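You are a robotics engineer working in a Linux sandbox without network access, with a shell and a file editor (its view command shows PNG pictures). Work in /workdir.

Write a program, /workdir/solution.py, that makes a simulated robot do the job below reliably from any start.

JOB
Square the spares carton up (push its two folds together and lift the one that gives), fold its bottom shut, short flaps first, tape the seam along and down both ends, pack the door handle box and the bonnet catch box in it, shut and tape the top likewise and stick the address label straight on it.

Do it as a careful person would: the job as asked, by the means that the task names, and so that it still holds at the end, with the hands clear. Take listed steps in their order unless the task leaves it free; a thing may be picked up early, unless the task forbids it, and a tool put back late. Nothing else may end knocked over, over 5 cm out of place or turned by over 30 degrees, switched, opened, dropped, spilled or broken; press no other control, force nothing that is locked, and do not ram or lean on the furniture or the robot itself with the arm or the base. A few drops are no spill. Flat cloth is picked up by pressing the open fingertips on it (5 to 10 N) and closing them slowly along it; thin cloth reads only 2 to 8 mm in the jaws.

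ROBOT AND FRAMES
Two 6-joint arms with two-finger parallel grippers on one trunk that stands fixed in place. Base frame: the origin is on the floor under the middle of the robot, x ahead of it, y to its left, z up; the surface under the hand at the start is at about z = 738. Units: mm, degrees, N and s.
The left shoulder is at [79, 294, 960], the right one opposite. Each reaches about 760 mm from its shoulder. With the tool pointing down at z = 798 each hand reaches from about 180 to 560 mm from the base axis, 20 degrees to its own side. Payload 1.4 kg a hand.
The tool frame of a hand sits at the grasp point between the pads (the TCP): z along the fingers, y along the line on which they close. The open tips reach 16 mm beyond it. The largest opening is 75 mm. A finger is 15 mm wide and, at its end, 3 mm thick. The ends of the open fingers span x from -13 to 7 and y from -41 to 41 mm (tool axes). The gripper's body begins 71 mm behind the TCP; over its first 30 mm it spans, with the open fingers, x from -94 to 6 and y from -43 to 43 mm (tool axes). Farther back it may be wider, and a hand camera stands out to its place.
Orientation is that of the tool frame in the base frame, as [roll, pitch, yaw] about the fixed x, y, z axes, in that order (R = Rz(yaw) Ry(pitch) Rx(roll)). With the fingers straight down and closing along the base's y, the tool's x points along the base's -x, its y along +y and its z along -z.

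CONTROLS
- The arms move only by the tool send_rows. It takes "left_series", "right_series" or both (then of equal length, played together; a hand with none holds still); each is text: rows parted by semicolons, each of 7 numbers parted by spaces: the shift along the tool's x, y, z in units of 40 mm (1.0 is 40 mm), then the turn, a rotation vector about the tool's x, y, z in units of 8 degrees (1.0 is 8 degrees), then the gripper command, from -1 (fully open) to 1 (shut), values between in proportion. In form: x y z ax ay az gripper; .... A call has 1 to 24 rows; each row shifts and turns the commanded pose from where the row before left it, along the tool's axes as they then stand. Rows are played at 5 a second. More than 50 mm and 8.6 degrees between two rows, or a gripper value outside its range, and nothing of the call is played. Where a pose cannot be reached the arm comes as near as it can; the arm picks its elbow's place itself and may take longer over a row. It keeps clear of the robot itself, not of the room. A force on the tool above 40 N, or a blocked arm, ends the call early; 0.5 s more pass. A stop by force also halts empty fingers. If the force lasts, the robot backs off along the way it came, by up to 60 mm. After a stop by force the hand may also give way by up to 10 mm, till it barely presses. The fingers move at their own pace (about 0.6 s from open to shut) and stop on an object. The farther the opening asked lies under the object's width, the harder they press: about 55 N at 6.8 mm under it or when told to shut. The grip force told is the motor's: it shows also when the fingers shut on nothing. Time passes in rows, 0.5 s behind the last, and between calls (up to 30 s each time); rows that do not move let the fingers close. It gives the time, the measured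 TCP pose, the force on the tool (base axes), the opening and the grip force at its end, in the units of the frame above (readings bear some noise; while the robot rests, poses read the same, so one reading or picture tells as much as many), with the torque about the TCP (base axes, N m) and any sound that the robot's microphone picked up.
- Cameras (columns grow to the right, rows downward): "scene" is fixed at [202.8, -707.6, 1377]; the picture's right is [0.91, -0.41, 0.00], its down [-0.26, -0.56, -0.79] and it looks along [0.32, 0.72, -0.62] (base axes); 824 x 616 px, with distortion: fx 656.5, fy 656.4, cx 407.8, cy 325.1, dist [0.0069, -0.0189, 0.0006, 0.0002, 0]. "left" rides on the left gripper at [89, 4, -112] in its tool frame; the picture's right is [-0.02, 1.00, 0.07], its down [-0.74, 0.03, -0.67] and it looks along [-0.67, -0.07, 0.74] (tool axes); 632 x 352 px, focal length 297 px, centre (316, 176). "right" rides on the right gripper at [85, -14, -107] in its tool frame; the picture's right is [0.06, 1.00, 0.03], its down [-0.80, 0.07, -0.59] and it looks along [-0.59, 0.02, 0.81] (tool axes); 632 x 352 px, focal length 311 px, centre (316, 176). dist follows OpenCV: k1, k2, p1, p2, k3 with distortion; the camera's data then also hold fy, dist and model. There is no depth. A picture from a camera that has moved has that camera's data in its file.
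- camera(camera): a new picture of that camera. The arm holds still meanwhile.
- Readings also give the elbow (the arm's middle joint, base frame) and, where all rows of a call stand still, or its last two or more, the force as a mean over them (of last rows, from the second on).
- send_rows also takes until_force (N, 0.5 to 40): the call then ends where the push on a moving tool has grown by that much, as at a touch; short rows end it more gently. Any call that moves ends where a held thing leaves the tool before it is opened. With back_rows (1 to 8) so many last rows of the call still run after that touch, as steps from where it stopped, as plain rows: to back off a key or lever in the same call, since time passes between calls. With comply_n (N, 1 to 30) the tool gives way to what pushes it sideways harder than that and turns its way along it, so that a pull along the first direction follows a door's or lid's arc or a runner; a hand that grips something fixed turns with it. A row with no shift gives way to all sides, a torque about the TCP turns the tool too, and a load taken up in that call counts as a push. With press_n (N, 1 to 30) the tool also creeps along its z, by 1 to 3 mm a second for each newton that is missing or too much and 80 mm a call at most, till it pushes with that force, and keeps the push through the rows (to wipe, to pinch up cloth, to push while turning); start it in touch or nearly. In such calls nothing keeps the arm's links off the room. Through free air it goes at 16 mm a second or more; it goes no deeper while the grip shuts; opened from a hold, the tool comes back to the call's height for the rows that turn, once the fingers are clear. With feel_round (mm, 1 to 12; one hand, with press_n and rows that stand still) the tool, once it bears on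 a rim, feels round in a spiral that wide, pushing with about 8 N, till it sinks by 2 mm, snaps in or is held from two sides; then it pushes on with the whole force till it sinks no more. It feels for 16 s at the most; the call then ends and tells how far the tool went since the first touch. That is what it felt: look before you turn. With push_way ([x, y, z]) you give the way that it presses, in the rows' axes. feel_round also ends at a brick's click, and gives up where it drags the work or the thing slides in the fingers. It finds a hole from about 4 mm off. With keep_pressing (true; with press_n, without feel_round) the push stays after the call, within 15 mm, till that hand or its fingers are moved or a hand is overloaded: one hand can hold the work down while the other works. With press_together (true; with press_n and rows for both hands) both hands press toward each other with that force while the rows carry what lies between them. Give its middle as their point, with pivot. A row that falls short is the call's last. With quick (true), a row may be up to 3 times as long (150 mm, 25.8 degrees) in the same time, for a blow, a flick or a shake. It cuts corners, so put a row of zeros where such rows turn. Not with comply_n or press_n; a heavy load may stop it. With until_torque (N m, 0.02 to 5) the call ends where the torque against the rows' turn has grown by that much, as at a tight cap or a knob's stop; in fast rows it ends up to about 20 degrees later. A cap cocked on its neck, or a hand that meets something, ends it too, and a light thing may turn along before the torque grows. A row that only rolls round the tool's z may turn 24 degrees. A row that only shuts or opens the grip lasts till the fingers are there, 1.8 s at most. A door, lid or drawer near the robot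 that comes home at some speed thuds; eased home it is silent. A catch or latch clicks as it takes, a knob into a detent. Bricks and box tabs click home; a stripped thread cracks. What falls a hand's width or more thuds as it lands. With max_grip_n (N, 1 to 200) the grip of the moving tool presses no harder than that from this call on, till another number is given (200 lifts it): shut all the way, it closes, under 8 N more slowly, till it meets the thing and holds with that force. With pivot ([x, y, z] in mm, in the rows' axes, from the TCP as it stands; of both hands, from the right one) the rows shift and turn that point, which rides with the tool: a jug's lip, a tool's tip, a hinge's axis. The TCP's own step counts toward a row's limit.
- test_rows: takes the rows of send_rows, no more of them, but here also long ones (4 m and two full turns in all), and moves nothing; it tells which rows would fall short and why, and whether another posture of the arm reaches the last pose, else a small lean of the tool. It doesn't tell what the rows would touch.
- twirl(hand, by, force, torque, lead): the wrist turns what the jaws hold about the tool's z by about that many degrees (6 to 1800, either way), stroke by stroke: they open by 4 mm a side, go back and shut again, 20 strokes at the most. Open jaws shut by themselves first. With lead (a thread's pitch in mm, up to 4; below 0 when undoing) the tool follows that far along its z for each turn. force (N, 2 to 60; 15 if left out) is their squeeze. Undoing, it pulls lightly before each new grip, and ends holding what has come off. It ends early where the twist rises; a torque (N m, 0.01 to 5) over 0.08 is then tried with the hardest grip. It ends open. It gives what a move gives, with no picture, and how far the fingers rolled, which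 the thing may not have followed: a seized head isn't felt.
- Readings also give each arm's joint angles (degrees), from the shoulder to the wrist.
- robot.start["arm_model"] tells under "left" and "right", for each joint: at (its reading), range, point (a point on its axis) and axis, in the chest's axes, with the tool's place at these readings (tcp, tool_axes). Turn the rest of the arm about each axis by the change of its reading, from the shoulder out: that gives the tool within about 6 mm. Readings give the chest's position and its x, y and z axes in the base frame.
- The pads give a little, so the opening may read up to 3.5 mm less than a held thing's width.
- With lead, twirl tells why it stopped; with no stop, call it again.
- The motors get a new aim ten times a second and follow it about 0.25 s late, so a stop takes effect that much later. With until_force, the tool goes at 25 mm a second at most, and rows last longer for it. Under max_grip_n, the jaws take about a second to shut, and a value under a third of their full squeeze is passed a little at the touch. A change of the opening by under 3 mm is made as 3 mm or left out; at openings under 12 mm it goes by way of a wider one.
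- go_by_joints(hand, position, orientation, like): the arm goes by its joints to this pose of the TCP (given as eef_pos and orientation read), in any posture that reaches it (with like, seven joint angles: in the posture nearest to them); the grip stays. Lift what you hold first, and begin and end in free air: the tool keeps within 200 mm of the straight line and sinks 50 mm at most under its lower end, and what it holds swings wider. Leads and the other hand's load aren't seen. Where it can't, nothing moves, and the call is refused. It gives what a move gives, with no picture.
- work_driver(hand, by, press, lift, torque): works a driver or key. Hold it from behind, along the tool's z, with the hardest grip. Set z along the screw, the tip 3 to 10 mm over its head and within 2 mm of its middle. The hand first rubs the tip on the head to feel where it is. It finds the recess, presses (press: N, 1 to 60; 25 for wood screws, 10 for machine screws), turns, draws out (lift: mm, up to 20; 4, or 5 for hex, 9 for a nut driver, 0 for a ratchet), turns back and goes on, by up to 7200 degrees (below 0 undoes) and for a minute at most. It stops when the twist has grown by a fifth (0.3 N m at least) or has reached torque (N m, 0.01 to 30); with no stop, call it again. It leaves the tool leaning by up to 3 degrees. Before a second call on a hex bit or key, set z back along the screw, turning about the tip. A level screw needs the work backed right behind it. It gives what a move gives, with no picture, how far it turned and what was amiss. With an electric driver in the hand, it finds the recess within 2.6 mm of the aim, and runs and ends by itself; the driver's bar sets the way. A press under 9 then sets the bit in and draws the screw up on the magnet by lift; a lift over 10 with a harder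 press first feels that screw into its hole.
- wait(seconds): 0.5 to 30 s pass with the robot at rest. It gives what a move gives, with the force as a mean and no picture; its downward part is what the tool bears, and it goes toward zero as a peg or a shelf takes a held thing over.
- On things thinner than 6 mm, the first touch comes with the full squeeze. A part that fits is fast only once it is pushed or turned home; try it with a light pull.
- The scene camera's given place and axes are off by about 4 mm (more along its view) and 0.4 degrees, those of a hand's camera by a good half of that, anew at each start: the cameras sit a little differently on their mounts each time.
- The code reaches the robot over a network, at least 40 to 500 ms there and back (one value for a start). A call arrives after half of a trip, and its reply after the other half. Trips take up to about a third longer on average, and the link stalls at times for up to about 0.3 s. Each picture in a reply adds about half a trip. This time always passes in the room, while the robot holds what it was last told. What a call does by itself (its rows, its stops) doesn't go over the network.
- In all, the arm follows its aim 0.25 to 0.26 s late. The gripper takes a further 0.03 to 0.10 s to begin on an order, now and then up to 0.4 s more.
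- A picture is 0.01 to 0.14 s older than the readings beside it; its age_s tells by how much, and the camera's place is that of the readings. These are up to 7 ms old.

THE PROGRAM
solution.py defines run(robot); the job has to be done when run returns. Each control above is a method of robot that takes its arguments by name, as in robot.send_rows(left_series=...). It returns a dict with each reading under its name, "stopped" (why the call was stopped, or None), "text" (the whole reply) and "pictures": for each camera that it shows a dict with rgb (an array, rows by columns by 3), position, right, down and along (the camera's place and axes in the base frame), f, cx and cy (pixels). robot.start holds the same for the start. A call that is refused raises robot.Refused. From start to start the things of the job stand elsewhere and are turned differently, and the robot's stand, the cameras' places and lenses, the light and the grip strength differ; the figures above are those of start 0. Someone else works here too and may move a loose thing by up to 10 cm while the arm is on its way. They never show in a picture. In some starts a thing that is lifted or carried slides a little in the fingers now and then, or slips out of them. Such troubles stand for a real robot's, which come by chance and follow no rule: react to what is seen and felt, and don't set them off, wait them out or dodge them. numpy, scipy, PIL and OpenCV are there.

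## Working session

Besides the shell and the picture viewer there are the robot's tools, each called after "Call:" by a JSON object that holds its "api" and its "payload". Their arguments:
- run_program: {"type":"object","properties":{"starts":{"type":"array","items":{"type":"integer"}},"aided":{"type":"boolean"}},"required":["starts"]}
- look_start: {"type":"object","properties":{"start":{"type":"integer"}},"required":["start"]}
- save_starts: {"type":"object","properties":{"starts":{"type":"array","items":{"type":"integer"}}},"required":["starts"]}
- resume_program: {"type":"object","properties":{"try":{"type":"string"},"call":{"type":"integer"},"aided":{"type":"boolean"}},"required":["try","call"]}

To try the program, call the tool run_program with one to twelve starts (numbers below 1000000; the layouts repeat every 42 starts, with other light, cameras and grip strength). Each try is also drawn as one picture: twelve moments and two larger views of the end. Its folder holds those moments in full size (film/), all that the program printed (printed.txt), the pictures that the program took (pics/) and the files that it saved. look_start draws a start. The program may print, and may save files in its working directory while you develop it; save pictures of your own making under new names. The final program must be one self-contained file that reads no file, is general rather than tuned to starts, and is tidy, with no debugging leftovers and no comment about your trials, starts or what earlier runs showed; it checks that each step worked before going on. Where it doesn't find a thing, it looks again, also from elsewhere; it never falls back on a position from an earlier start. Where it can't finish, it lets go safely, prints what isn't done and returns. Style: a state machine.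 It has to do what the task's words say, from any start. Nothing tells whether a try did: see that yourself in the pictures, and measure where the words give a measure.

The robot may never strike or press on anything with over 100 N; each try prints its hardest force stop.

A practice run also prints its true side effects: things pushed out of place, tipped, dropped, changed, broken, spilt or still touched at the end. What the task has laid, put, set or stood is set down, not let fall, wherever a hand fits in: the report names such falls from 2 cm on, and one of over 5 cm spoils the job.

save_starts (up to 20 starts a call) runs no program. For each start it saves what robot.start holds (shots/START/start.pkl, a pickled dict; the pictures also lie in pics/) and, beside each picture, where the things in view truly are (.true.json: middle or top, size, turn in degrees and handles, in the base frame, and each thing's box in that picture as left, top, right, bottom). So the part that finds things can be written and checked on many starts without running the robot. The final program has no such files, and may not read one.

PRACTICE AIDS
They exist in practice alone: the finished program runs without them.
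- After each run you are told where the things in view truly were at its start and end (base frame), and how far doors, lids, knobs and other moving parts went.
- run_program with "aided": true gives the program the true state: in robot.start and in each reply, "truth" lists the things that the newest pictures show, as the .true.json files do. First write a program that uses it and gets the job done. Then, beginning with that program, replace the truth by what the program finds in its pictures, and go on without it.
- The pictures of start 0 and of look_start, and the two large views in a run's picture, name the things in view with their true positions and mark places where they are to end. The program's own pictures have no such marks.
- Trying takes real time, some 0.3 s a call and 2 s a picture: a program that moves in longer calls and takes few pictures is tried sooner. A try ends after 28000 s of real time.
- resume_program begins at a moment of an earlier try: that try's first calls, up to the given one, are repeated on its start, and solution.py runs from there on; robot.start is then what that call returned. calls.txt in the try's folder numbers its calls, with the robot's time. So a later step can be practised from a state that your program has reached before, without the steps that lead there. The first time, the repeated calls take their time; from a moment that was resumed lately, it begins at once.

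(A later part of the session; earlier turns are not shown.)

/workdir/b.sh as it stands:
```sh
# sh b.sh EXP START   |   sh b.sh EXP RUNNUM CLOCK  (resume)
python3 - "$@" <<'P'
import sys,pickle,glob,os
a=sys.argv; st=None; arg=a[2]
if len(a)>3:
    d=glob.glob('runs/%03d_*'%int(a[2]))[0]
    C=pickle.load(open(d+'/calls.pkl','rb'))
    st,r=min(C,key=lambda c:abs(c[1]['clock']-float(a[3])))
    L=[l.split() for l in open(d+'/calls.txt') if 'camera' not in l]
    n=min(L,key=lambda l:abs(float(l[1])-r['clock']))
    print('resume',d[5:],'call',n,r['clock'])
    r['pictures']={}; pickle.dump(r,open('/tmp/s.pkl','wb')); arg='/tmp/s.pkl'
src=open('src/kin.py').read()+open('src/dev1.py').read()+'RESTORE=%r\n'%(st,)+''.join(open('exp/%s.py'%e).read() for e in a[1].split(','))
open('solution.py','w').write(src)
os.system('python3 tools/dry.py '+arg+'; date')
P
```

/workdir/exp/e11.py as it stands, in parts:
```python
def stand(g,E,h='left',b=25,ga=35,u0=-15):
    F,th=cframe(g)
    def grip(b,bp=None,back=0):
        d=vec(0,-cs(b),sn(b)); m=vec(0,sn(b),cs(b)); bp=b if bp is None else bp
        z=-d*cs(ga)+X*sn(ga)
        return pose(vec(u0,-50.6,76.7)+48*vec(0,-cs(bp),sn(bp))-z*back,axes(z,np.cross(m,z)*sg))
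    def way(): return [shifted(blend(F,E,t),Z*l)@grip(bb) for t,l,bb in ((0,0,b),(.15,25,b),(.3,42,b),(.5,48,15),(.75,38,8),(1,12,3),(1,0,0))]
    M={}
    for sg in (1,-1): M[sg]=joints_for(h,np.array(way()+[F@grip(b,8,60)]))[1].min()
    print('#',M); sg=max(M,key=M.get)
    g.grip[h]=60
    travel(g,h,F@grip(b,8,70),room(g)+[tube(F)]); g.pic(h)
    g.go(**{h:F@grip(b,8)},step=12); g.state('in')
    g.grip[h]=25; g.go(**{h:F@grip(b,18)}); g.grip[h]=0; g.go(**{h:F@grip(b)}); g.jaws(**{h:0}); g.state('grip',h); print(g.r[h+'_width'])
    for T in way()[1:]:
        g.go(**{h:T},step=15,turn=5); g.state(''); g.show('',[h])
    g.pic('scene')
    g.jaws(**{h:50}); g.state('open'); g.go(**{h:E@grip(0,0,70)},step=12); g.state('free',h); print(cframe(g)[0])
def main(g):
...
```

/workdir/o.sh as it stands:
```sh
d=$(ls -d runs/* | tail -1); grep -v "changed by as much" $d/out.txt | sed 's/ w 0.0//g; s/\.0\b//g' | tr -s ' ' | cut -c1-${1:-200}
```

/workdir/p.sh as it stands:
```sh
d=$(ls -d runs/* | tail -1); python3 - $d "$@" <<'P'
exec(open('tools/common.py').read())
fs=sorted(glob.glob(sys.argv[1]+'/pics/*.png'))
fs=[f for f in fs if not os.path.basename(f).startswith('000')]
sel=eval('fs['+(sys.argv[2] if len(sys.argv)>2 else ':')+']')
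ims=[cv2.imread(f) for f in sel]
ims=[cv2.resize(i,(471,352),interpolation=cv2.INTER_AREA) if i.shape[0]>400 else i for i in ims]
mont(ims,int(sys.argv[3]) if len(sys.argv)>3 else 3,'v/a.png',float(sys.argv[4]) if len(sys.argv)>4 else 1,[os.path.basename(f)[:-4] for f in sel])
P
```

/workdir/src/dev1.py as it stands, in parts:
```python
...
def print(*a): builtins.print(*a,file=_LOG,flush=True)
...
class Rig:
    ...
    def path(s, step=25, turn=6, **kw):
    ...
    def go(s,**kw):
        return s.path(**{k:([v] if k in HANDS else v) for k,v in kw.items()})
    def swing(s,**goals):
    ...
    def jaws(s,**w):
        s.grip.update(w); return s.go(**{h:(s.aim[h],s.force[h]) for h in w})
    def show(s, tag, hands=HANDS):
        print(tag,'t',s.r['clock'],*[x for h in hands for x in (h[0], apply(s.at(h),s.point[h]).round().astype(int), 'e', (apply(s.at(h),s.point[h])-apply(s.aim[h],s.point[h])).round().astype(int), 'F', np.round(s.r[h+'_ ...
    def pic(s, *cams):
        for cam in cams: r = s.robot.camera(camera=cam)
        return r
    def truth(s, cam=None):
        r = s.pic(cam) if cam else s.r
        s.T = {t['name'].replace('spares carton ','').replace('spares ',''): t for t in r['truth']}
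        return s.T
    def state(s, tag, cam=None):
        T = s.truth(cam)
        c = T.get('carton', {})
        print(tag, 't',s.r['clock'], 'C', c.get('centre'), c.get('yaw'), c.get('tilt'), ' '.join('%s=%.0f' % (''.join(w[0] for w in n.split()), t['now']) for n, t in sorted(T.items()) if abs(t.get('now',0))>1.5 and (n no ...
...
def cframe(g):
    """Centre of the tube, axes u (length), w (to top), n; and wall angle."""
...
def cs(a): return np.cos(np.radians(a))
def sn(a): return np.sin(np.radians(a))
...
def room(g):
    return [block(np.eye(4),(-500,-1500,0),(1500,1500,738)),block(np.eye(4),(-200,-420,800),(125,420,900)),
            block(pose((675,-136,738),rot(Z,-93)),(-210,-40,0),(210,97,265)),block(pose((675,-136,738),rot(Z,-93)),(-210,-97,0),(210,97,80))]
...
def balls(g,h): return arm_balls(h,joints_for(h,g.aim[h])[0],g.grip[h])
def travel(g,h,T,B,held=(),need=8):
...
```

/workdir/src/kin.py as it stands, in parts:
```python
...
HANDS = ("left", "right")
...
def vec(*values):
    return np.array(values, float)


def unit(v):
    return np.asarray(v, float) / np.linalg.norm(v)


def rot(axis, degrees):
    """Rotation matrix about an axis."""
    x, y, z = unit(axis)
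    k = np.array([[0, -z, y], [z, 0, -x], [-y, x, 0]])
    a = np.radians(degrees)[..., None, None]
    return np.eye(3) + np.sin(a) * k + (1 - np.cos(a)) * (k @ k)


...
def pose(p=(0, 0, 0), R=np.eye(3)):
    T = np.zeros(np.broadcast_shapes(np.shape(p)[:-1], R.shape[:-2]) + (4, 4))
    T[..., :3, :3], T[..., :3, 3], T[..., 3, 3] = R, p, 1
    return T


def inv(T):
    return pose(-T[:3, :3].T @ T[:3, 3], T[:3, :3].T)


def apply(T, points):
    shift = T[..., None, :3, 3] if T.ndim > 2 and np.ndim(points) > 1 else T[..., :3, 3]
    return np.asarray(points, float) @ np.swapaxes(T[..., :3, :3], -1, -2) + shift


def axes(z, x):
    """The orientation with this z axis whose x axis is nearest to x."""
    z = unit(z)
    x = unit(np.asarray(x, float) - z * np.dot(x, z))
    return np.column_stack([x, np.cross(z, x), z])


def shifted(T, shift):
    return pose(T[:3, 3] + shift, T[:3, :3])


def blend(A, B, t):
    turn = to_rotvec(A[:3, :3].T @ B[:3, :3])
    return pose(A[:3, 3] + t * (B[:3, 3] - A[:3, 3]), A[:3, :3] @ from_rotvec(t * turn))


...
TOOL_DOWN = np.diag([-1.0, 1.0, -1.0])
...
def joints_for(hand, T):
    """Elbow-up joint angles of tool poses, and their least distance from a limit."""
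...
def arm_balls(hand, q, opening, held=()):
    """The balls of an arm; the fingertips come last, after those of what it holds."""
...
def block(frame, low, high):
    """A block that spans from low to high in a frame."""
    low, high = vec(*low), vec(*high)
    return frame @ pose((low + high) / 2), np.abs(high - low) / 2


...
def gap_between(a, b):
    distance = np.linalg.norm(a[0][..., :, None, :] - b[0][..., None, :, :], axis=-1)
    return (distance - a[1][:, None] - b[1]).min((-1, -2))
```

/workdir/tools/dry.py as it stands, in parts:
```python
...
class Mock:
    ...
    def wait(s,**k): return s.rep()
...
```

View /workdir/v/a.png

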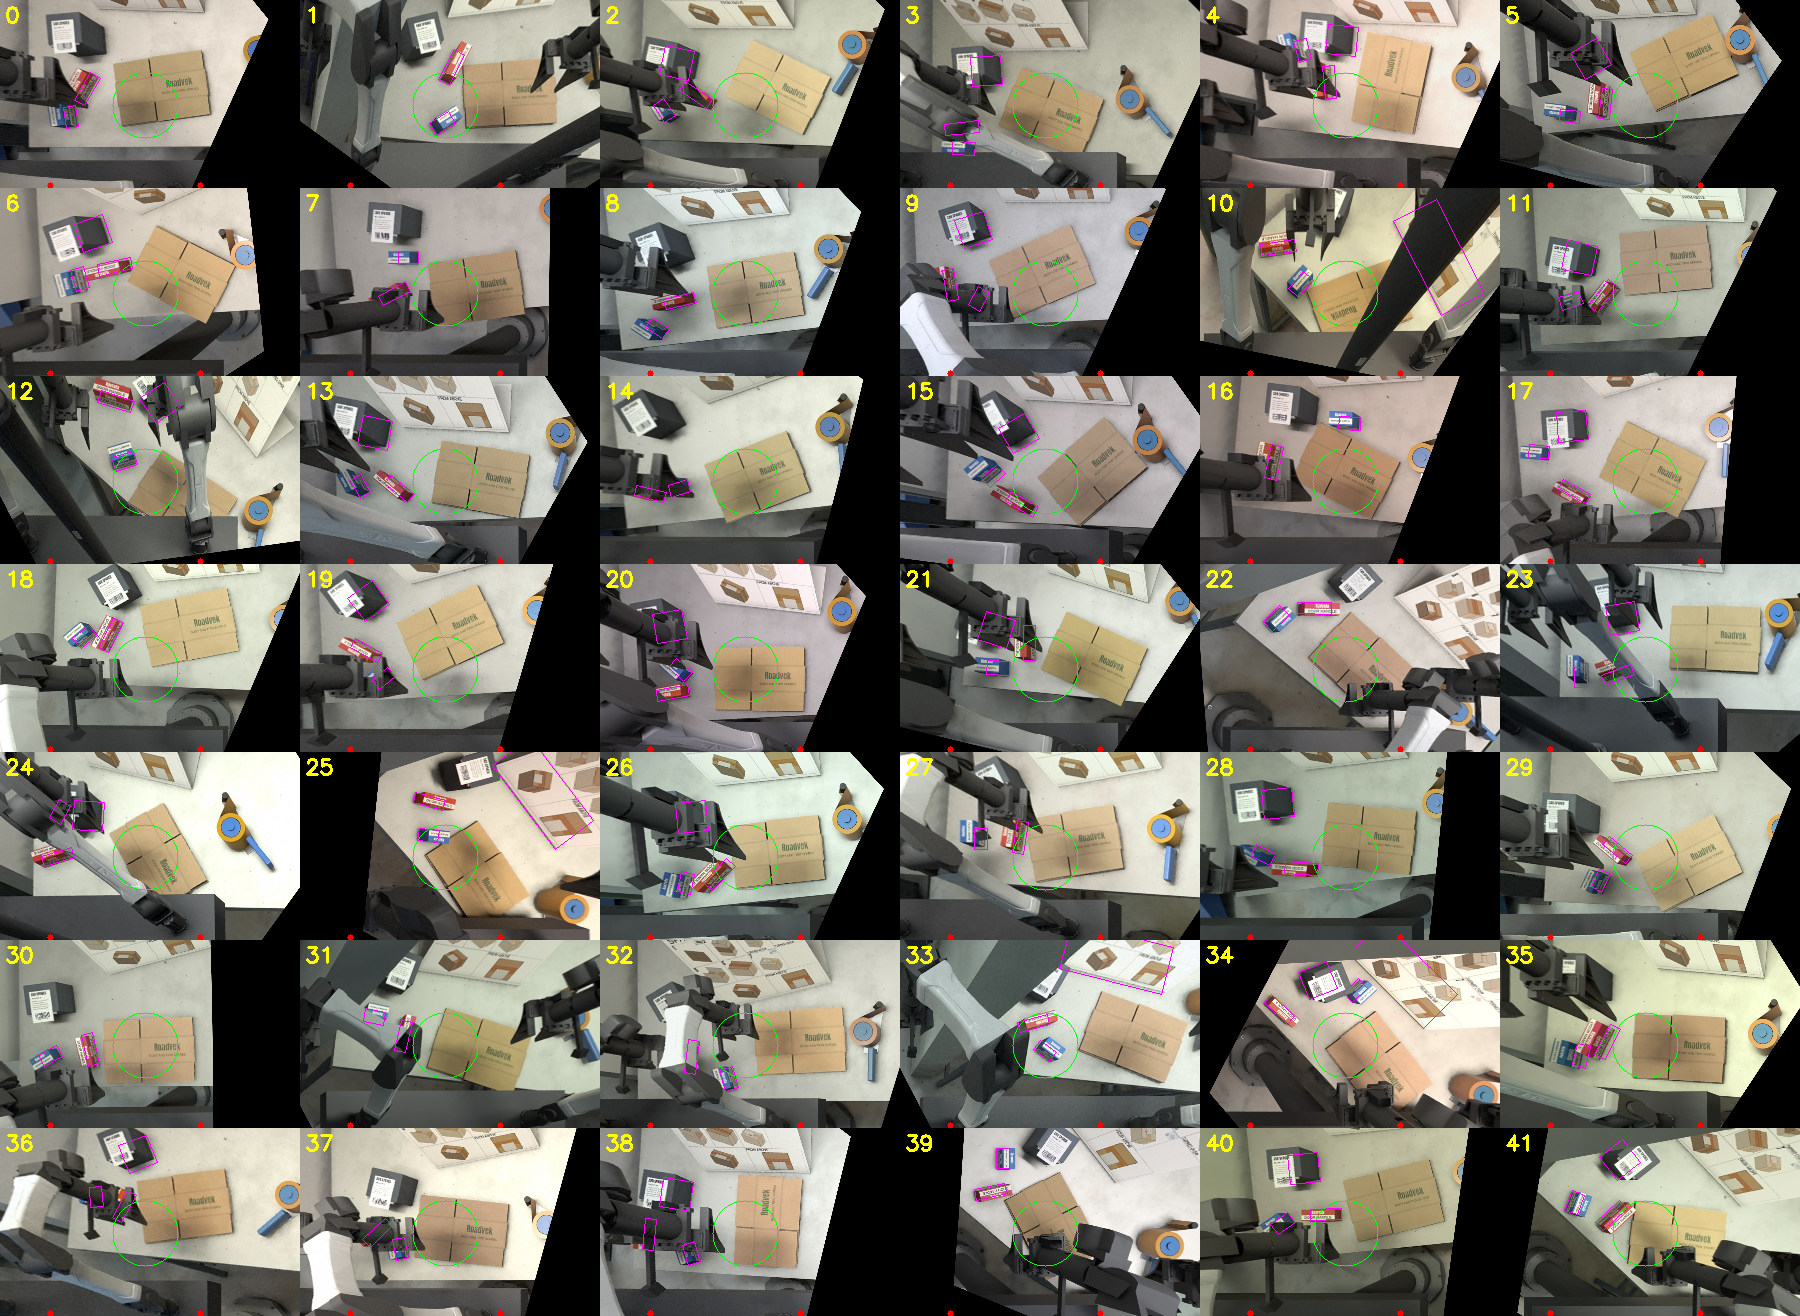

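```bash
cd /workdir && cat > exp/f1.py <<'E'

def hinges(g):
    """Standing carton: rim frame B and hinge frames (x along, y outward, z up) by wall name."""
    F,th=cframe(g); u=unit(F[:3,0]*vec(1,1,0)); n=unit(F[:3,2]*vec(1,1,0)); t=u*cs(th)+n*sn(th); m=u*sn(th)-n*cs(th); c=F[:3,3]
    H={k:pose(c+p+Z*z,axes(Z,np.cross(o,Z))) for k,p,o,z in (('r',u*105,m,46.7),('l',-u*105,-m,46.7),('b',t*75,n,50.6),('f',-t*75,-n,50.6))}
    return pose(c+Z*50.6,axes(Z,u)),H
def full(B,top=77): return block(B,(-112,-80,-178),(112,80,top))
def over(H,x,side,lean=0,tilt=0):
    """Orientation over a hinge frame: camera toward side*x, hand leaning toward +x by lean, outward by tilt."""
    return H[:3,:3]@rot(X,-tilt)@rot(Y,lean)@axes(-Z,X*side)
def gripat(H,x,side,lean=0,tilt=0,up=0): return pose(apply(H,vec(x,1.7,56+up)),over(H,x,side,lean,tilt))
def pad(H,x,R,a,w,rho=55):
    sg=np.sign(R[:,1]@H[:3,1]); p=apply(H,vec(x,-rho*sn(a)+3.4*cs(a),rho*cs(a)+3.4*sn(a)))
    return pose(p-R@vec(-3,sg*w/2,16),R)
def margin(h,*T): return round(float(joints_for(h,np.array(T))[1].min()))
def take(g,h,k,x,side,lean=0,tilt=0):
    B,H=hinges(g); g.grip[h]=45; print('# take',h,k,margin(h,gripat(H[k],x,side,lean,tilt,45),gripat(H[k],x,side,lean,tilt)))
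    travel(g,h,gripat(H[k],x,side,lean,tilt,45),room(g)+[full(B)])
    g.go(**{h:gripat(H[k],x,side,lean,tilt)},step=12); g.jaws(**{h:0}); g.state('took '+k); print(g.r[h+'_width'])
def push(g,h,k,x,side,angles,lean=0,tilt=0,w=45,come=True,lean1=None):
    B,H=hinges(g); lean1=lean if lean1 is None else lean1
    P=lambda a: pad(H[k],x,over(H[k],x,side,lean+(lean1-lean)*np.clip(a/90,0,1),tilt),a,w); g.grip[h]=w
    print('# push',h,k,margin(h,shifted(P(-15),Z*30)),[margin(h,P(a)) for a in (0,45,90,120)],[round(gap_between(arm_balls(h,joints_for(h,P(a))[0],w),balls(g,HANDS[h=='left']))) for a in (0,90)])
    if come: travel(g,h,shifted(P(-15),Z*30),room(g)+[full(B)])
    else: g.jaws(**{h:w})
    g.go(**{h:P(-15)}); a0=-15
    for a in angles:
        g.path(**{h:[P(b) for b in np.linspace(a0,a,2+int(abs(a-a0)/15))[1:]]},step=8); a0=a; g.state(a); g.show('   ',[h])
        if a==max(angles) and a==angles[-2]: g.pic(h)
E
cat > exp/e14.py <<'E'

def main(g):
    g.truth('scene')
    g.swing(right=pose((330,-380,1000),rot(Z,-20)@TOOL_DOWN))
    stand(g,pose((375,-60,865),rot(Z,-86)@rot(X,-90)))
    take(g,'left','l',30,1,-10)
    push(g,'right','r',-30,-1,(0,20,45,70,90,20,110,130,40,150,40),lean=5,lean1=0)
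    g.go(right=shifted(g.aim['right'],Z*45))
    g.truth('scene')
E
sed -i "s/g.go(\*\*{h:T},step=15,turn=5); g.state(''); g.show('',\[h\])/g.go(**{h:T},step=15,turn=5)/; s/; g.pic(h)$//; s/g.state('grip',h)/g.state('grip')/; s/^    g.pic('scene')$//; s/g.state('free',h); print(cframe(g)\[0\])/g.state('free')/" exp/e11.py; sh b.sh e11,f1,e14 16 38
```

```text
    try: main(g)
         ~~~~^^^
  File "/workdir/solution.py", line 395, in main
    take(g,'left','l',30,1,-10)
    ~~~~^^^^^^^^^^^^^^^^^^^^^^^
  File "/workdir/solution.py", line 377, in take
    B,H=hinges(g); g.grip[h]=45; print('# take',h,k,margin(h,gripat(H[k],x,side,lean,tilt,45),gripat(H[k],x,side,lean,tilt)))
                                                    ~~~~~~^^^^^^^^^^^^^^^^^^^^^^^^^^^^^^^^^^^^^^^^^^^^^^^^^^^^^^^^^^^^^^^^^^
  File "/workdir/solution.py", line 375, in margin
    def margin(h,*T): return round(float(joints_for(h,np.array(T))[1].min()))
                             ~~~~~^^^^^^^^^^^^^^^^^^^^^^^^^^^^^^^^^^^^^^^^^^^
ValueError: cannot convert float NaN to integer

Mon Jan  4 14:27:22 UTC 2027
resume 016_start13 call ['15', '38.0', 's', 'send_rows'] 38.0/workdir/solution.py:19: RuntimeWarning: invalid value encountered in divide
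  return np.asarray(v, float) / np.linalg.norm(v)
```

```bash
cd /workdir && python3 - <<'P'
s=open('src/dev1.py').read()
s=s.replace('''    T=g.T
    wall=''','''    T=g.T
    if type(g.robot).__name__=='Mock' and hasattr(g,'assume'): return g.assume,90
    wall=''')
open('src/dev1.py','w').write(s)
s=open('exp/e11.py').read()
s=s.replace("    g.jaws(**{h:50})","    g.assume=E\n    g.jaws(**{h:50})")
open('exp/e11.py','w').write(s)
P
sed -i 's/    import traceback; print(out.getvalue()\[-400:\]); print(.*/    import traceback; print("".join(l for l in open("out.txt") if l.startswith(("search","#")))); print([(f.name,f.lineno,f.line[:50]) for f in traceback.extract_tb(e.__traceback__)[2:5]],repr(e))/' tools/dry.py; sh b.sh e11,f1,e14 16 38
```

```text
# {1: np.float64(10.936482781584118), -1: np.float64(-10.06475712130191)}
# take left l -14

[('main', 397, "take(g,'left','l',30,1,-10)"), ('take', 380, 'travel(g,h,gripat(H[k],x,side,lean,tilt,45),room(g'), ('travel', 323, "o=balls(g,HANDS[h=='left']); a=joints_for(h,g.aim[")] AssertionError(('left', array([-44. ,  20.1,  75.9,  77.3,   7.4, 132.4]), np.float64(-14.418420065883652)))
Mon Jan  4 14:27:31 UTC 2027
resume 016_start13 call ['15', '38.0', 's', 'send_rows'] 38.0
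```

```bash
cd /workdir && sed -i "s/take(g,'left','l',30,1,-10)/take(g,'left','l',-30,-1,-12)/; s/push(g,'right','r',-30,-1,\(.*\)lean=5,lean1=0/push(g,'right','r',28,1,\1lean=10,lean1=5/" exp/e14.py; sh b.sh e11,f1,e14 16 38
```

```text
dry ok 37 calls
# {1: np.float64(10.936482781584118), -1: np.float64(-10.06475712130191)}
# take left l 7
# push right r 13 [19, 18, 23, 29] [36, -9]

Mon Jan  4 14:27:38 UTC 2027
resume 016_start13 call ['15', '38.0', 's', 'send_rows'] 38.0
```

```bash
cd /workdir && sed -i "s/take(g,'left','l',-30,-1,-12)/take(g,'left','l',-30,-1,-12,8)/; s/lean=10,lean1=5/lean=10,lean1=5,tilt=10/" exp/e14.py; sh b.sh e11,f1,e14 16 38
```

```text
dry ok 38 calls
# {1: np.float64(10.936482781584118), -1: np.float64(-10.06475712130191)}
# take left l 16
# push right r 17 [23, 24, 29, 35] [102, 44]

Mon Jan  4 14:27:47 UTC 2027
resume 016_start13 call ['15', '38.0', 's', 'send_rows'] 38.0
```

Call:
{"api": "resume_program", "payload": {"try": "016_start13", "call": 15, "aided": true}}

```text
start 13: the program ran to its end; ended at 101 s after 37 calls; force stops 0; side effects: parcel left bottom is still touched; picture: runs/021_start13/film.png
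truly, at the start (base frame, mm): spares carton middle [394.0, -155.0, 740.0], turned -100.0 degrees; door handle box middle [347.0, 103.0, 755.0], turned -130.0 degrees; spares carton inside top [350.0, -148.0, 817.0], turned -100.0 degrees; bonnet catch box middle [358.0, 258.0, 756.0], turned 29.0 degrees; address label middle [545.0, 205.0, 814.0], turned -101.0 degrees; spares carton left bottom flap middle [316.0, -111.0, 747.0], turned to 0.0 degrees (shut 90.0, open 0.0); spares carton front bottom flap middle [307.0, -140.0, 740.0], turned to 0.0 degrees (shut 90.0, open 0.0); label feeder middle [571.0, 199.0, 776.0], turned -101.0 degrees; spares carton left wall middle [399.0, -126.0, 747.0], turned to 2.0 degrees (shut 90.0, open 0.0); spares carton back bottom flap middle [281.0, -288.0, 749.0], turned to 0.0 degrees (shut 90.0, open 0.0); spares carton right bottom flap middle [280.0, -318.0, 743.0], turned to -0.0 degrees (shut 90.0, open 0.0); spares carton back wall middle [368.0, -303.0, 749.0], turned to 178.0 degrees (shut 90.0, open 0.0); spares carton left top flap middle [483.0, -140.0, 747.0], turned to 0.0 degrees (shut 90.0, open 0.0); spares carton front top flap middle [482.0, -171.0, 740.0], turned to 0.0 degrees (shut 90.0, open 0.0); spares carton right wall middle [363.0, -333.0, 743.0], turned to 2.0 degrees (shut 90.0, open 0.0); spares carton back top flap middle [456.0, -318.0, 749.0], turned to 0.0 degrees (shut 90.0, open 0.0)
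truly, at the end (base frame, mm): spares carton middle [309.0, -58.0, 865.0], turned -79.0 degrees; door handle box middle [345.0, 108.0, 755.0], turned -135.0 degrees; spares carton inside top [384.0, -44.0, 910.0], turned -79.0 degrees; bonnet catch box middle [358.0, 258.0, 756.0], turned 29.0 degrees; address label middle [545.0, 205.0, 814.0], turned -101.0 degrees; spares carton left bottom flap middle [366.0, 56.0, 950.0], turned to -4.8 degrees (shut 90.0, open 0.0); spares carton right bottom flap middle [403.0, -131.0, 940.0], turned to 41.9 degrees (shut 90.0, open 0.0); spares carton left wall middle [366.0, 53.0, 865.0], turned to 83.8 degrees (shut 90.0, open 0.0); spares carton front bottom flap middle [310.0, -58.0, 954.0], turned to 0.9 degrees (shut 90.0, open 0.0); spares carton back bottom flap middle [467.0, -44.0, 953.0], turned to -7.6 degrees (shut 90.0, open 0.0); spares carton right wall middle [405.0, -157.0, 865.0], turned to 83.8 degrees (shut 90.0, open 0.0); spares carton left top flap middle [366.0, 53.0, 780.0], turned to 0.7 degrees (shut 90.0, open 0.0); spares carton back wall middle [462.0, -45.0, 865.0], turned to 96.2 degrees (shut 90.0, open 0.0); spares carton front top flap middle [309.0, -58.0, 776.0], turned to 0.0 degrees (shut 90.0, open 0.0); spares carton back top flap middle [462.0, -45.0, 776.0], turned to 0.7 degrees (shut 90.0, open 0.0); spares carton right top flap middle [405.0, -157.0, 780.0], turned to 0.0 degrees (shut 90.0, open 0.0)
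truly, parts that move: spares carton left bottom flap turns from 90 (shut) to 0 (open) degrees: 0 at the start, -5.1 to 0 on the way, -4.8 at the end; spares carton front bottom flap turns from 90 (shut) to 0 (open) degrees: 0 at the start, 0 to 0.9 on the way, 0.9 at the end; spares carton left wall turns from 90 (shut) to 0 (open) degrees: 2 at the start, 2 to 85.7 on the way, 83.8 at the end; spares carton back bottom flap turns from 90 (shut) to 0 (open) degrees: 0 at the start, -19.3 to 1.5 on the way, -7.6 at the end; spares carton right bottom flap turns from 90 (shut) to 0 (open) degrees: -0 at the start, -0 to 76.4 on the way, 41.9 at the end; spares carton back wall turns from 90 (shut) to 0 (open) degrees: 178 at the start, 94.3 to 178 on the way, 96.2 at the end; spares carton left top flap turns from 90 (shut) to 0 (open) degrees: 0 at the start, 0 to 0.8 on the way, 0.7 at the end; spares carton front top flap turns from 90 (shut) to 0 (open) degrees: 0 at the start, 0 to 0 on the way, 0 at the end
```

```bash
cd /workdir && sh o.sh; sh p.sh 1: 2
```

```text
# {1: np.float64(10.936482781584118), -1: np.float64(-10.06475712130191)}
in t 49.1 C [407, -117, 740] -103 0 lw=85
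grip t 52.5 C [405, -114, 745] -102 4 bbf=-18 lw=81
3.4
open t 61.7 C [301, -63, 865] -82 90 bbf=-4 lw=81
free t 63.5 C [301, -63, 865] -82 90 bbf=-4 lw=81
# take left l 16
took l t 70.1 C [309, -66, 869] -78 90 bbf=-4 lbf=-4 lw=81
2.6
# push right r 15 [21, 21, 26, 32] [106, 53]
0 t 74.7 C [309, -65, 868] -78 90 bbf=-4 lbf=-4 lw=81
 t 74.7 r [ 378 -147 975] e [-1 -1 0] F [-2 0 -1]
20 t 76 C [310, -64, 869] -77 90 bbf=-4 lbf=-4 lw=80 rbf=5
 t 76 r [ 379 -134 975] e [ 1 -6 2] F [-1 -2 0]
45 t 77.5 C [311, -62, 868] -76 90 bbf=-4 lbf=-4 lw=79 rbf=14
 t 77.5 r [ 381 -124 968] e [ 4 -17 8] F [ 1 -3 3]
70 t 78.9 C [312, -59, 865] -76 90 bbf=-4 lbf=-5 lw=79 rbf=31
 t 78.9 r [ 382 -111 954] e [ 6 -19 13] F [ 0 -3 7]
90 t 80.4 C [312, -59, 865] -76 90 bbf=-11 lbf=-5 lw=79 rbf=51
 t 80.4 r [ 381 -100 945] e [ 6 -12 22] F [ 0 -1 12]
20 t 83 C [311, -59, 865] -77 90 bbf=-7 lbf=-5 lw=80 rbf=24
 t 83 r [ 378 -127 971] e [ 0 1 -1] F [2 0 0]
110 t 86.4 C [311, -59, 865] -76 90 bbf=-18 lbf=-5 lw=80 rbf=65
 t 86.4 r [375 -91 939] e [ 0 -1 35] F [-1 -1 16]
130 t 87.8 C [312, -59, 865] -76 90 bbf=-19 lbf=-5 lw=81 rbf=68
 t 87.8 r [377 -91 936] e [ 1 7 50] F [-3 -1 22]
40 t 91.2 C [311, -59, 865] -78 90 bbf=-8 lbf=-5 lw=82 rbf=36
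 t 91.2 r [ 376 -110 961] e [-1 0 -2] F [1 0 0]
150 t 95 C [312, -59, 865] -78 90 bbf=-16 lbf=-5 lw=85 rbf=76
 t 95 r [375 -90 931] e [-2 23 58] F [-3 0 25]
40 t 98.9 C [310, -58, 865] -79 90 bbf=-8 lbf=-5 lw=84 rbf=42
 t 98.9 r [ 377 -109 962] e [ 0 1 -1] F [0 2 0]
```

View /workdir/v/a.png

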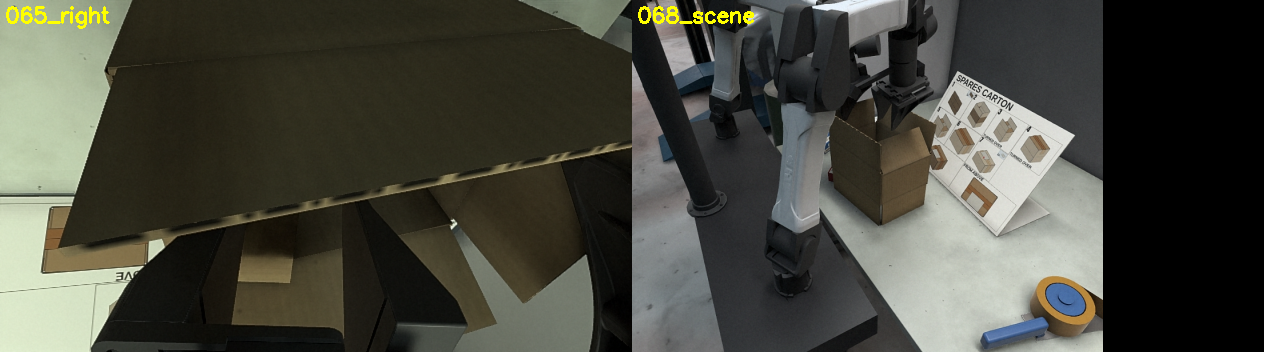

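```bash
cd /workdir
cat >> exp/f1.py <<'E'
def twist(g,h,k,x,side,lean,angles=(20,35,50),tilt=8,last=100):
    take(g,h,k,x,side,lean,4); B,H=hinges(g); H=H[k]; G=g.aim[h]
    def tw(a): return H@pose(R=rot(X,a+4))@inv(H)@G
    print('# twist',[margin(h,tw(a)) for a in angles])
    for a in angles: g.go(**{h:(tw(a),-Z*2)},turn=4); g.state(a); g.show('   ',[h])
    g.pic('scene')
    R=g.aim[h][:3,:3]
    for w in (15,30,45):
        g.grip[h]=w; g.go(**{h:(pad(H,x,R,a,w,41),-Z*2)})
    g.state('opened'); R1=over(H,x,side,lean,tilt)
    g.path(**{h:[(pad(H,x,blend(pose(R=R),pose(R=R1),t)[:3,:3],a+10*t,45,41),-Z*(2+3*t)) for t in (.25,.5,.75,1)]}); g.state('upright'); g.show('   ',[h])
    for b in (80,last): g.go(**{h:(pad(H,x,R1,b,45,41),-Z*6)},step=6); g.state(b); g.show('   ',[h])
    g.path(**{h:[pad(H,x,R1,80,45,41),pad(H,x,R1,50,45,41),shifted(pad(H,x,R1,0,45,41),Z*50)]},step=10); g.state('rel','scene')
E
cat > exp/e15.py <<'E'

def main(g):
    g.truth('scene')
    g.swing(left=pose((350,170,1020),rot(Z,-30)@rot(Y,-25)@TOOL_DOWN))
    twist(g,'right','r',28,1,6)
    g.swing(right=pose((350,-280,1020),rot(Y,-25)@TOOL_DOWN))
    twist(g,'left','l',-28,-1,-8)
    B,H=hinges(g); g.grip={'left':0,'right':0}
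    K={'left':('l',-28,-1),'right':('r',28,1)}
    def P(a,f): return {h:(pad(H[k],x,over(H[k],x,s,0,12),a,0,58),H[k][:3,:3]@vec(0,-cs(a),-sn(a))*f) for h,(k,x,s) in K.items()}
    for h in HANDS: travel(g,h,shifted(P(30,0)[h][0],Z*35),room(g)+[full(B)])
    for a,f in ((50,0),(75,1),(95,4),(115,4),(135,4),(150,4),(120,3),(90,0),(60,0),(90,1),(120,3),(150,4),(120,3),(90,0),(60,0)):
        g.go(**P(a,f),step=8); g.state(a); g.show('  ')
    g.truth('scene')
E
sh b.sh f1,e15 21 63.5
```

```text
# take right r 9
# twist [4, -10, -28]

[('main', 384, "twist(g,'right','r',28,1,6)"), ('twist', 371, 'for a in angles: g.go(**{h:(tw(a),-Z*2)},turn=4); '), ('go', 229, 'return s.path(**{k:([v] if k in HANDS else v) for ')] AssertionError(('right', array([ 365.8, -139.8,  960. ]), array([ 35.5,  35.6,  66.2,  90.4, -25.5,  38.1]), np.float64(-2.4389775342799)))
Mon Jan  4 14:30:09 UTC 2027
resume 021_start13 call ['31', '63.5', 's', 'send_rows'] 63.5
```

```bash
cd /workdir && cat > exp/e15.py <<'E'

def main(g):
    g.truth('scene')
    B,H=hinges(g); w=36; g.grip={'left':w,'right':w}
    K={'left':('l',-26,-1,-1),'right':('r',26,1,1)}
    def P(a,f,rho=55): return {h:(pad(H[k],x,over(H[k],x,s,l*np.interp(a,(0,90),(12,5)),16),a,w,rho),H[k][:3,:3]@vec(0,-cs(a),-sn(a))*f) for h,(k,x,s,l) in K.items()}
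    print('#',[gap_between(*[arm_balls(h,joints_for(h,P(a,0)[h][0])[0],w) for h in HANDS]).round() for a in (0,90,135)])
    for h in HANDS: travel(g,h,shifted(P(-15,0)[h][0],Z*35),room(g)+[full(B)])
    g.go(**P(-15,0))
    for a,f in ((0,0),(10,2.5),(20,4),(35,4.5),(50,5),(65,5),(80,5),(95,5),(115,5),(135,5),(145,5),(120,3),(90,0),(60,0),(90,1),(120,4),(145,5),(120,3),(90,0),(60,0),(40,0)):
        g.go(**P(a,f),step=6); g.state(a); g.show('  ')
        if a in (95,145): g.pic('scene')
    g.truth('scene')
E
sh b.sh f1,e15 21 63.5
```

```text
dry ok 30 calls
# [np.float64(140.0), np.float64(19.0), np.float64(47.0)]

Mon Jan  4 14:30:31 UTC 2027
resume 021_start13 call ['31', '63.5', 's', 'send_rows'] 63.5
```

Call:
{"api": "resume_program", "payload": {"try": "021_start13", "call": 31, "aided": true}}

```text
start 13: the program ran to its end; ended at 100 s after 30 calls; force stops 0; side effects: none; picture: runs/022_start13/film.png
truly, at the start (base frame, mm): spares carton middle [394.0, -155.0, 740.0], turned -100.0 degrees; door handle box middle [347.0, 103.0, 755.0], turned -130.0 degrees; spares carton inside top [350.0, -148.0, 817.0], turned -100.0 degrees; bonnet catch box middle [358.0, 258.0, 756.0], turned 29.0 degrees; address label middle [545.0, 205.0, 814.0], turned -101.0 degrees; spares carton left bottom flap middle [316.0, -111.0, 747.0], turned to 0.0 degrees (shut 90.0, open 0.0); spares carton front bottom flap middle [307.0, -140.0, 740.0], turned to 0.0 degrees (shut 90.0, open 0.0); label feeder middle [571.0, 199.0, 776.0], turned -101.0 degrees; spares carton left wall middle [399.0, -126.0, 747.0], turned to 2.0 degrees (shut 90.0, open 0.0); spares carton back bottom flap middle [281.0, -288.0, 749.0], turned to 0.0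 degrees (shut 90.0, open 0.0); spares carton right bottom flap middle [280.0, -318.0, 743.0], turned to -0.0 degrees (shut 90.0, open 0.0); spares carton back wall middle [368.0, -303.0, 749.0], turned to 178.0 degrees (shut 90.0, open 0.0); spares carton left top flap middle [483.0, -140.0, 747.0], turned to 0.0 degrees (shut 90.0, open 0.0); spares carton front top flap middle [482.0, -171.0, 740.0], turned to 0.0 degrees (shut 90.0, open 0.0); spares carton right wall middle [363.0, -333.0, 743.0], turned to 2.0 degrees (shut 90.0, open 0.0); spares carton back top flap middle [456.0, -318.0, 749.0], turned to 0.0 degrees (shut 90.0, open 0.0)
truly, at the end (base frame, mm): spares carton middle [301.0, -62.0, 865.0], turned -83.0 degrees; door handle box middle [344.0, 106.0, 755.0], turned -134.0 degrees; spares carton inside top [377.0, -53.0, 910.0], turned -83.0 degrees; bonnet catch box middle [358.0, 258.0, 756.0], turned 29.0 degrees; address label middle [545.0, 205.0, 814.0], turned -101.0 degrees; spares carton right bottom flap middle [387.0, -124.0, 908.0], turned to 95.7 degrees (shut 90.0, open 0.0); spares carton front bottom flap middle [300.0, -62.0, 954.0], turned to -1.4 degrees (shut 90.0, open 0.0); spares carton left bottom flap middle [367.0, 12.0, 908.0], turned to 95.8 degrees (shut 90.0, open 0.0); spares carton right wall middle [391.0, -162.0, 865.0], turned to 87.4 degrees (shut 90.0, open 0.0); spares carton left wall middle [364.0, 50.0, 865.0], turned to 87.4 degrees (shut 90.0, open 0.0); spares carton back bottom flap middle [459.0, -49.0, 954.0], turned to -7.2 degrees (shut 90.0, open 0.0); spares carton back wall middle [454.0, -50.0, 865.0], turned to 92.6 degrees (shut 90.0, open 0.0); spares carton left top flap middle [364.0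, 50.0, 780.0], turned to 0.7 degrees (shut 90.0, open 0.0); spares carton right top flap middle [390.0, -162.0, 780.0], turned to 0.0 degrees (shut 90.0, open 0.0); spares carton front top flap middle [301.0, -62.0, 776.0], turned to 1.1 degrees (shut 90.0, open 0.0); spares carton back top flap middle [454.0, -50.0, 776.0], turned to 0.4 degrees (shut 90.0, open 0.0)
truly, parts that move: spares carton left bottom flap turns from 90 (shut) to 0 (open) degrees: 0 at the start, 0 to 152.4 on the way, 95.8 at the end; spares carton front bottom flap turns from 90 (shut) to 0 (open) degrees: 0 at the start, -7.6 to 0.9 on the way, -1.4 at the end; spares carton left wall turns from 90 (shut) to 0 (open) degrees: 2 at the start, 2 to 87.4 on the way, 87.4 at the end; spares carton back bottom flap turns from 90 (shut) to 0 (open) degrees: 0 at the start, -19.3 to 1.5 on the way, -7.2 at the end; spares carton right bottom flap turns from 90 (shut) to 0 (open) degrees: -0 at the start, -0 to 153 on the way, 95.7 at the end; spares carton back wall turns from 90 (shut) to 0 (open) degrees: 178 at the start, 92.6 to 178 on the way, 92.6 at the end; spares carton left top flap turns from 90 (shut) to 0 (open) degrees: 0 at the start, 0 to 0.7 on the way, 0.7 at the end; spares carton front top flap turns from 90 (shut) to 0 (open) degrees: 0 at the start, 0 to 2.6 on the way, 1.1 at the end
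```

```bash
cd /workdir && sh o.sh; sh p.sh 1: 4
```

```text
# [np.float64(140), np.float64(19), np.float64(47)]
0 t 71.3 C [301, -63, 865] -82 90 bbf=-4 ftf=2 lw=81
 t 71.3 l [337 26 972] e [-1 0 0] F [ 0 0 -1] r [ 367 -153 971] e [-1 0 0] F [ 1 -1 0]
10 t 72.3 C [303, -62, 865] -81 90 bbf=-4 lbf=6 lw=80 rbf=8
 t 72.3 l [336 14 973] e [-1 -3 1] F [0 2 3] r [ 369 -142 972] e [1 2 1] F [ 0 -2 0]
20 t 73.3 C [303, -62, 865] -81 90 bbf=-4 lbf=12 lw=80 rbf=14
 t 73.3 l [336 8 972] e [-1 0 2] F [0 3 3] r [ 370 -134 970] e [2 0 1] F [ 2 -4 2]
35 t 74.5 C [303, -62, 865] -81 90 bbf=-4 lbf=21 lw=80 rbf=26
 t 74.5 l [335 0 968] e [-1 6 5] F [0 5 5] r [ 370 -124 966] e [ 2 -3 3] F [ 0 -4 3]
50 t 75.7 C [303, -62, 865] -81 90 bbf=-6 fbf=-4 lbf=36 lw=80 rbf=43
 t 75.7 l [335 -11 962] e [-2 5 7] F [1 4 6] r [ 370 -112 958] e [ 2 -1 3] F [ 0 -3 6]
65 t 76.9 C [303, -62, 865] -81 90 bbf=-10 fbf=-8 lbf=48 lw=80 rbf=54
 t 76.9 l [334 -19 954] e [-2 7 11] F [ 1 3 10] r [ 370 -105 950] e [ 1 -3 7] F [ 0 -2 8]
80 t 78.1 C [303, -62, 865] -81 90 bbf=-8 fbf=-5 lbf=68 lw=86 rbf=73
 t 78.1 l [338 -24 940] e [ 2 6 10] F [0 4 9] r [366 -96 935] e [-3 0 5] F [-1 -1 6]
95 t 79.3 C [302, -63, 865] -81 90 bbf=-7 ftf=2 lbf=102 lw=87 rbf=98
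 t 79.3 l [339 -27 912] e [ 3 5 -3] F [2 0 4] r [365 -95 914] e [-4 0 -1] F [0 1 3]
115 t 81 C [301, -63, 865] -81 90 bbf=-7 ftf=2 lbf=129 lw=87 rbf=122
 t 81 l [337 -18 891] e [ 1 10 -5] F [ 2 -1 4] r [ 365 -102 894] e [-4 -3 -2] F [-1 2 4]
135 t 82.5 C [301, -63, 865] -81 90 bbf=-7 ftf=3 lbf=152 lw=87 rbf=149
 t 82.5 l [336 -5 874] e [ 0 13 -6] F [ 2 -2 1] r [ 366 -117 878] e [-2 -8 -3] F [1 2 3]
145 t 83.5 C [302, -63, 865] -81 90 bbf=-7 ftf=2 lbf=152 lw=87 rbf=152
 t 83.5 l [335 -4 874] e [-1 7 0] F [-1 -3 3] r [ 367 -119 875] e [-1 -3 2] F [1 4 5]
120 t 85 C [301, -62, 865] -82 90 bbf=-7 ftf=2 lbf=133 lw=86 rbf=133
 t 85 l [336 -20 886] e [ 0 6 -6] F [ 0 -1 1] r [ 364 -105 887] e [-5 -5 -6] F [-1 0 0]
90 t 86.6 C [302, -63, 865] -82 90 bbf=-7 lbf=96 lw=87 rbf=96
 t 86.6 l [337 -31 918] e [ 1 1 -2] F [-1 1 0] r [367 -96 918] e [-1 -1 -2] F [-1 0 0]
60 t 88.2 C [302, -63, 865] -82 90 bbf=-7 lbf=83 lw=87 rbf=83
 t 88.2 l [335 -24 944] e [-1 -1 -3] F [ 1 -1 1] r [ 369 -103 946] e [ 0 1 -1] F [0 0 0]
90 t 89.8 C [302, -63, 865] -82 90 bbf=-7 lbf=94 lw=87 rbf=90
 t 89.8 l [335 -29 920] e [-1 3 0] F [0 2 0] r [368 -98 922] e [ 0 -3 2] F [0 0 1]
120 t 91.4 C [302, -63, 865] -82 90 bbf=-7 lbf=136 lw=87 rbf=132
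 t 91.4 l [335 -15 886] e [-2 12 -6] F [ 1 -1 2] r [ 370 -110 891] e [ 1 -9 -2] F [2 1 3]
145 t 92.8 C [302, -63, 865] -82 90 bbf=-7 lbf=152 lw=87 rbf=153
 t 92.8 l [334 -5 875] e [-2 7 1] F [ 1 -4 5] r [ 370 -121 875] e [ 2 -5 2] F [0 4 6]
120 t 94.3 C [301, -62, 865] -83 90 bbf=-7 lbf=135 lw=87 rbf=134
 t 94.3 l [335 -18 885] e [-1 8 -7] F [-1 -2 0] r [ 366 -106 886] e [-3 -6 -6] F [1 1 1]
90 t 95.9 C [301, -62, 865] -83 90 bbf=-7 lbf=96 lw=87 rbf=96
 t 95.9 l [336 -32 918] e [ 0 0 -2] F [0 0 0] r [369 -96 918] e [ 0 -1 -2] F [-1 -1 0]
60 t 97.5 C [301, -62, 865] -83 90 bbf=-7 lbf=96 lw=87 rbf=96
 t 97.5 l [335 -23 944] e [-1 0 -4] F [1 0 0] r [ 368 -103 945] e [-1 1 -2] F [0 1 0]
40 t 99 C [301, -62, 865] -83 90 bbf=-7 lbf=96 lw=87 rbf=96
 t 99 l [335 -11 959] e [-1 -1 -2] F [ 2 -1 1] r [ 368 -117 959] e [ 0 1 -2] F [0 0 0]
```

View /workdir/v/a.png

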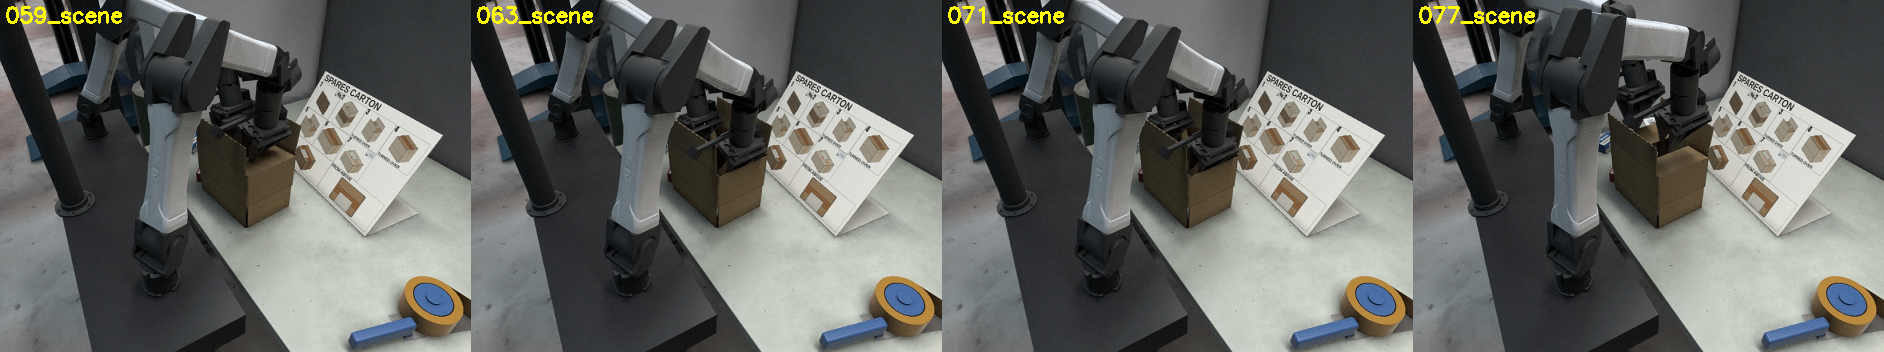

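```bash
cd /workdir
cat > exp/e16.py <<'E'

def main(g):
    g.truth('scene')
    g.go(**{h:shifted(g.aim[h],Z*45+Y*s*30) for h,s in zip(HANDS,(1,-1))})
    g.swing(right=pose((350,-330,1020),rot(Y,-25)@TOOL_DOWN))
    take(g,'left','b',-10,-1,-35); B,H=hinges(g); F=cframe(g)[0]; G=inv(F)@g.aim['left']
    E=pose((400,-90,865),rot(Z,15)@rot(X,-90)); W=[shifted(blend(F,E,t),Z*8)@G for t in np.linspace(0,1,8)]+[E@G]; print('#',margin('left',*W))
    g.path(left=W); g.assume=E; g.jaws(left=45); g.go(left=shifted(g.aim['left'],Z*45)); g.state('turned','scene')
    B,H=hinges(g); w=30; g.grip={'left':w,'right':w}
    K={'left':('b',0,-1,-1),'right':('f',0,1,1)}
    def P(a,f,rho=52): return {h:(pad(H[k],x,over(H[k],x,s,l*8,np.interp(a,(0,90),(15,30))),a,w,rho),H[k][:3,:3]@vec(0,-cs(a),-sn(a))*f) for h,(k,x,s,l) in K.items()}
    print('#',[gap_between(*[arm_balls(h,joints_for(h,P(a,0)[h][0])[0],w) for h in HANDS]).round() for a in (0,45,90)],[margin(h,P(a,0)[h][0]) for h in HANDS for a in (0,90)])
    for h in HANDS: travel(g,h,shifted(P(-15,0)[h][0],Z*35),room(g)+[full(B)])
    g.go(**P(-15,0))
    for a,f in ((0,0),(10,3),(20,5),(35,6),(50,6.5),(65,7),(80,7),(90,8),(70,2),(45,0),(70,2),(90,8.1),(70,2),(45,0)):
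        if a==65: w=8; g.grip={'left':w,'right':w}
        g.go(**P(a,f),step=6); g.state(a); g.show('  ')
        if f==8.1: g.pic('scene','left'); g.r=g.robot.wait(seconds=30); g.show('  ')
    g.truth('scene')
E
sh b.sh f1,e16 22 100
```

```text
dry ok 33 calls
# take left b 2
# 21
# [np.float64(88.0), np.float64(19.0), np.float64(-8.0)] [20, 50, 14, 30]

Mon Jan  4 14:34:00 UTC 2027
resume 022_start13 call ['61', '100.2', 's', 'wait'] 100.2
```

```bash
cd /workdir && sed -i "s/'b',-10,-1,-35/'b',-20,-1,-42/" exp/e16.py; sh b.sh f1,e16 22 100
```

```text
dry ok 34 calls
# take left b 28
# 26
# [np.float64(88.0), np.float64(19.0), np.float64(-8.0)] [20, 50, 14, 30]

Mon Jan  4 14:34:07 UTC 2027
resume 022_start13 call ['61', '100.2', 's', 'wait'] 100.2
```

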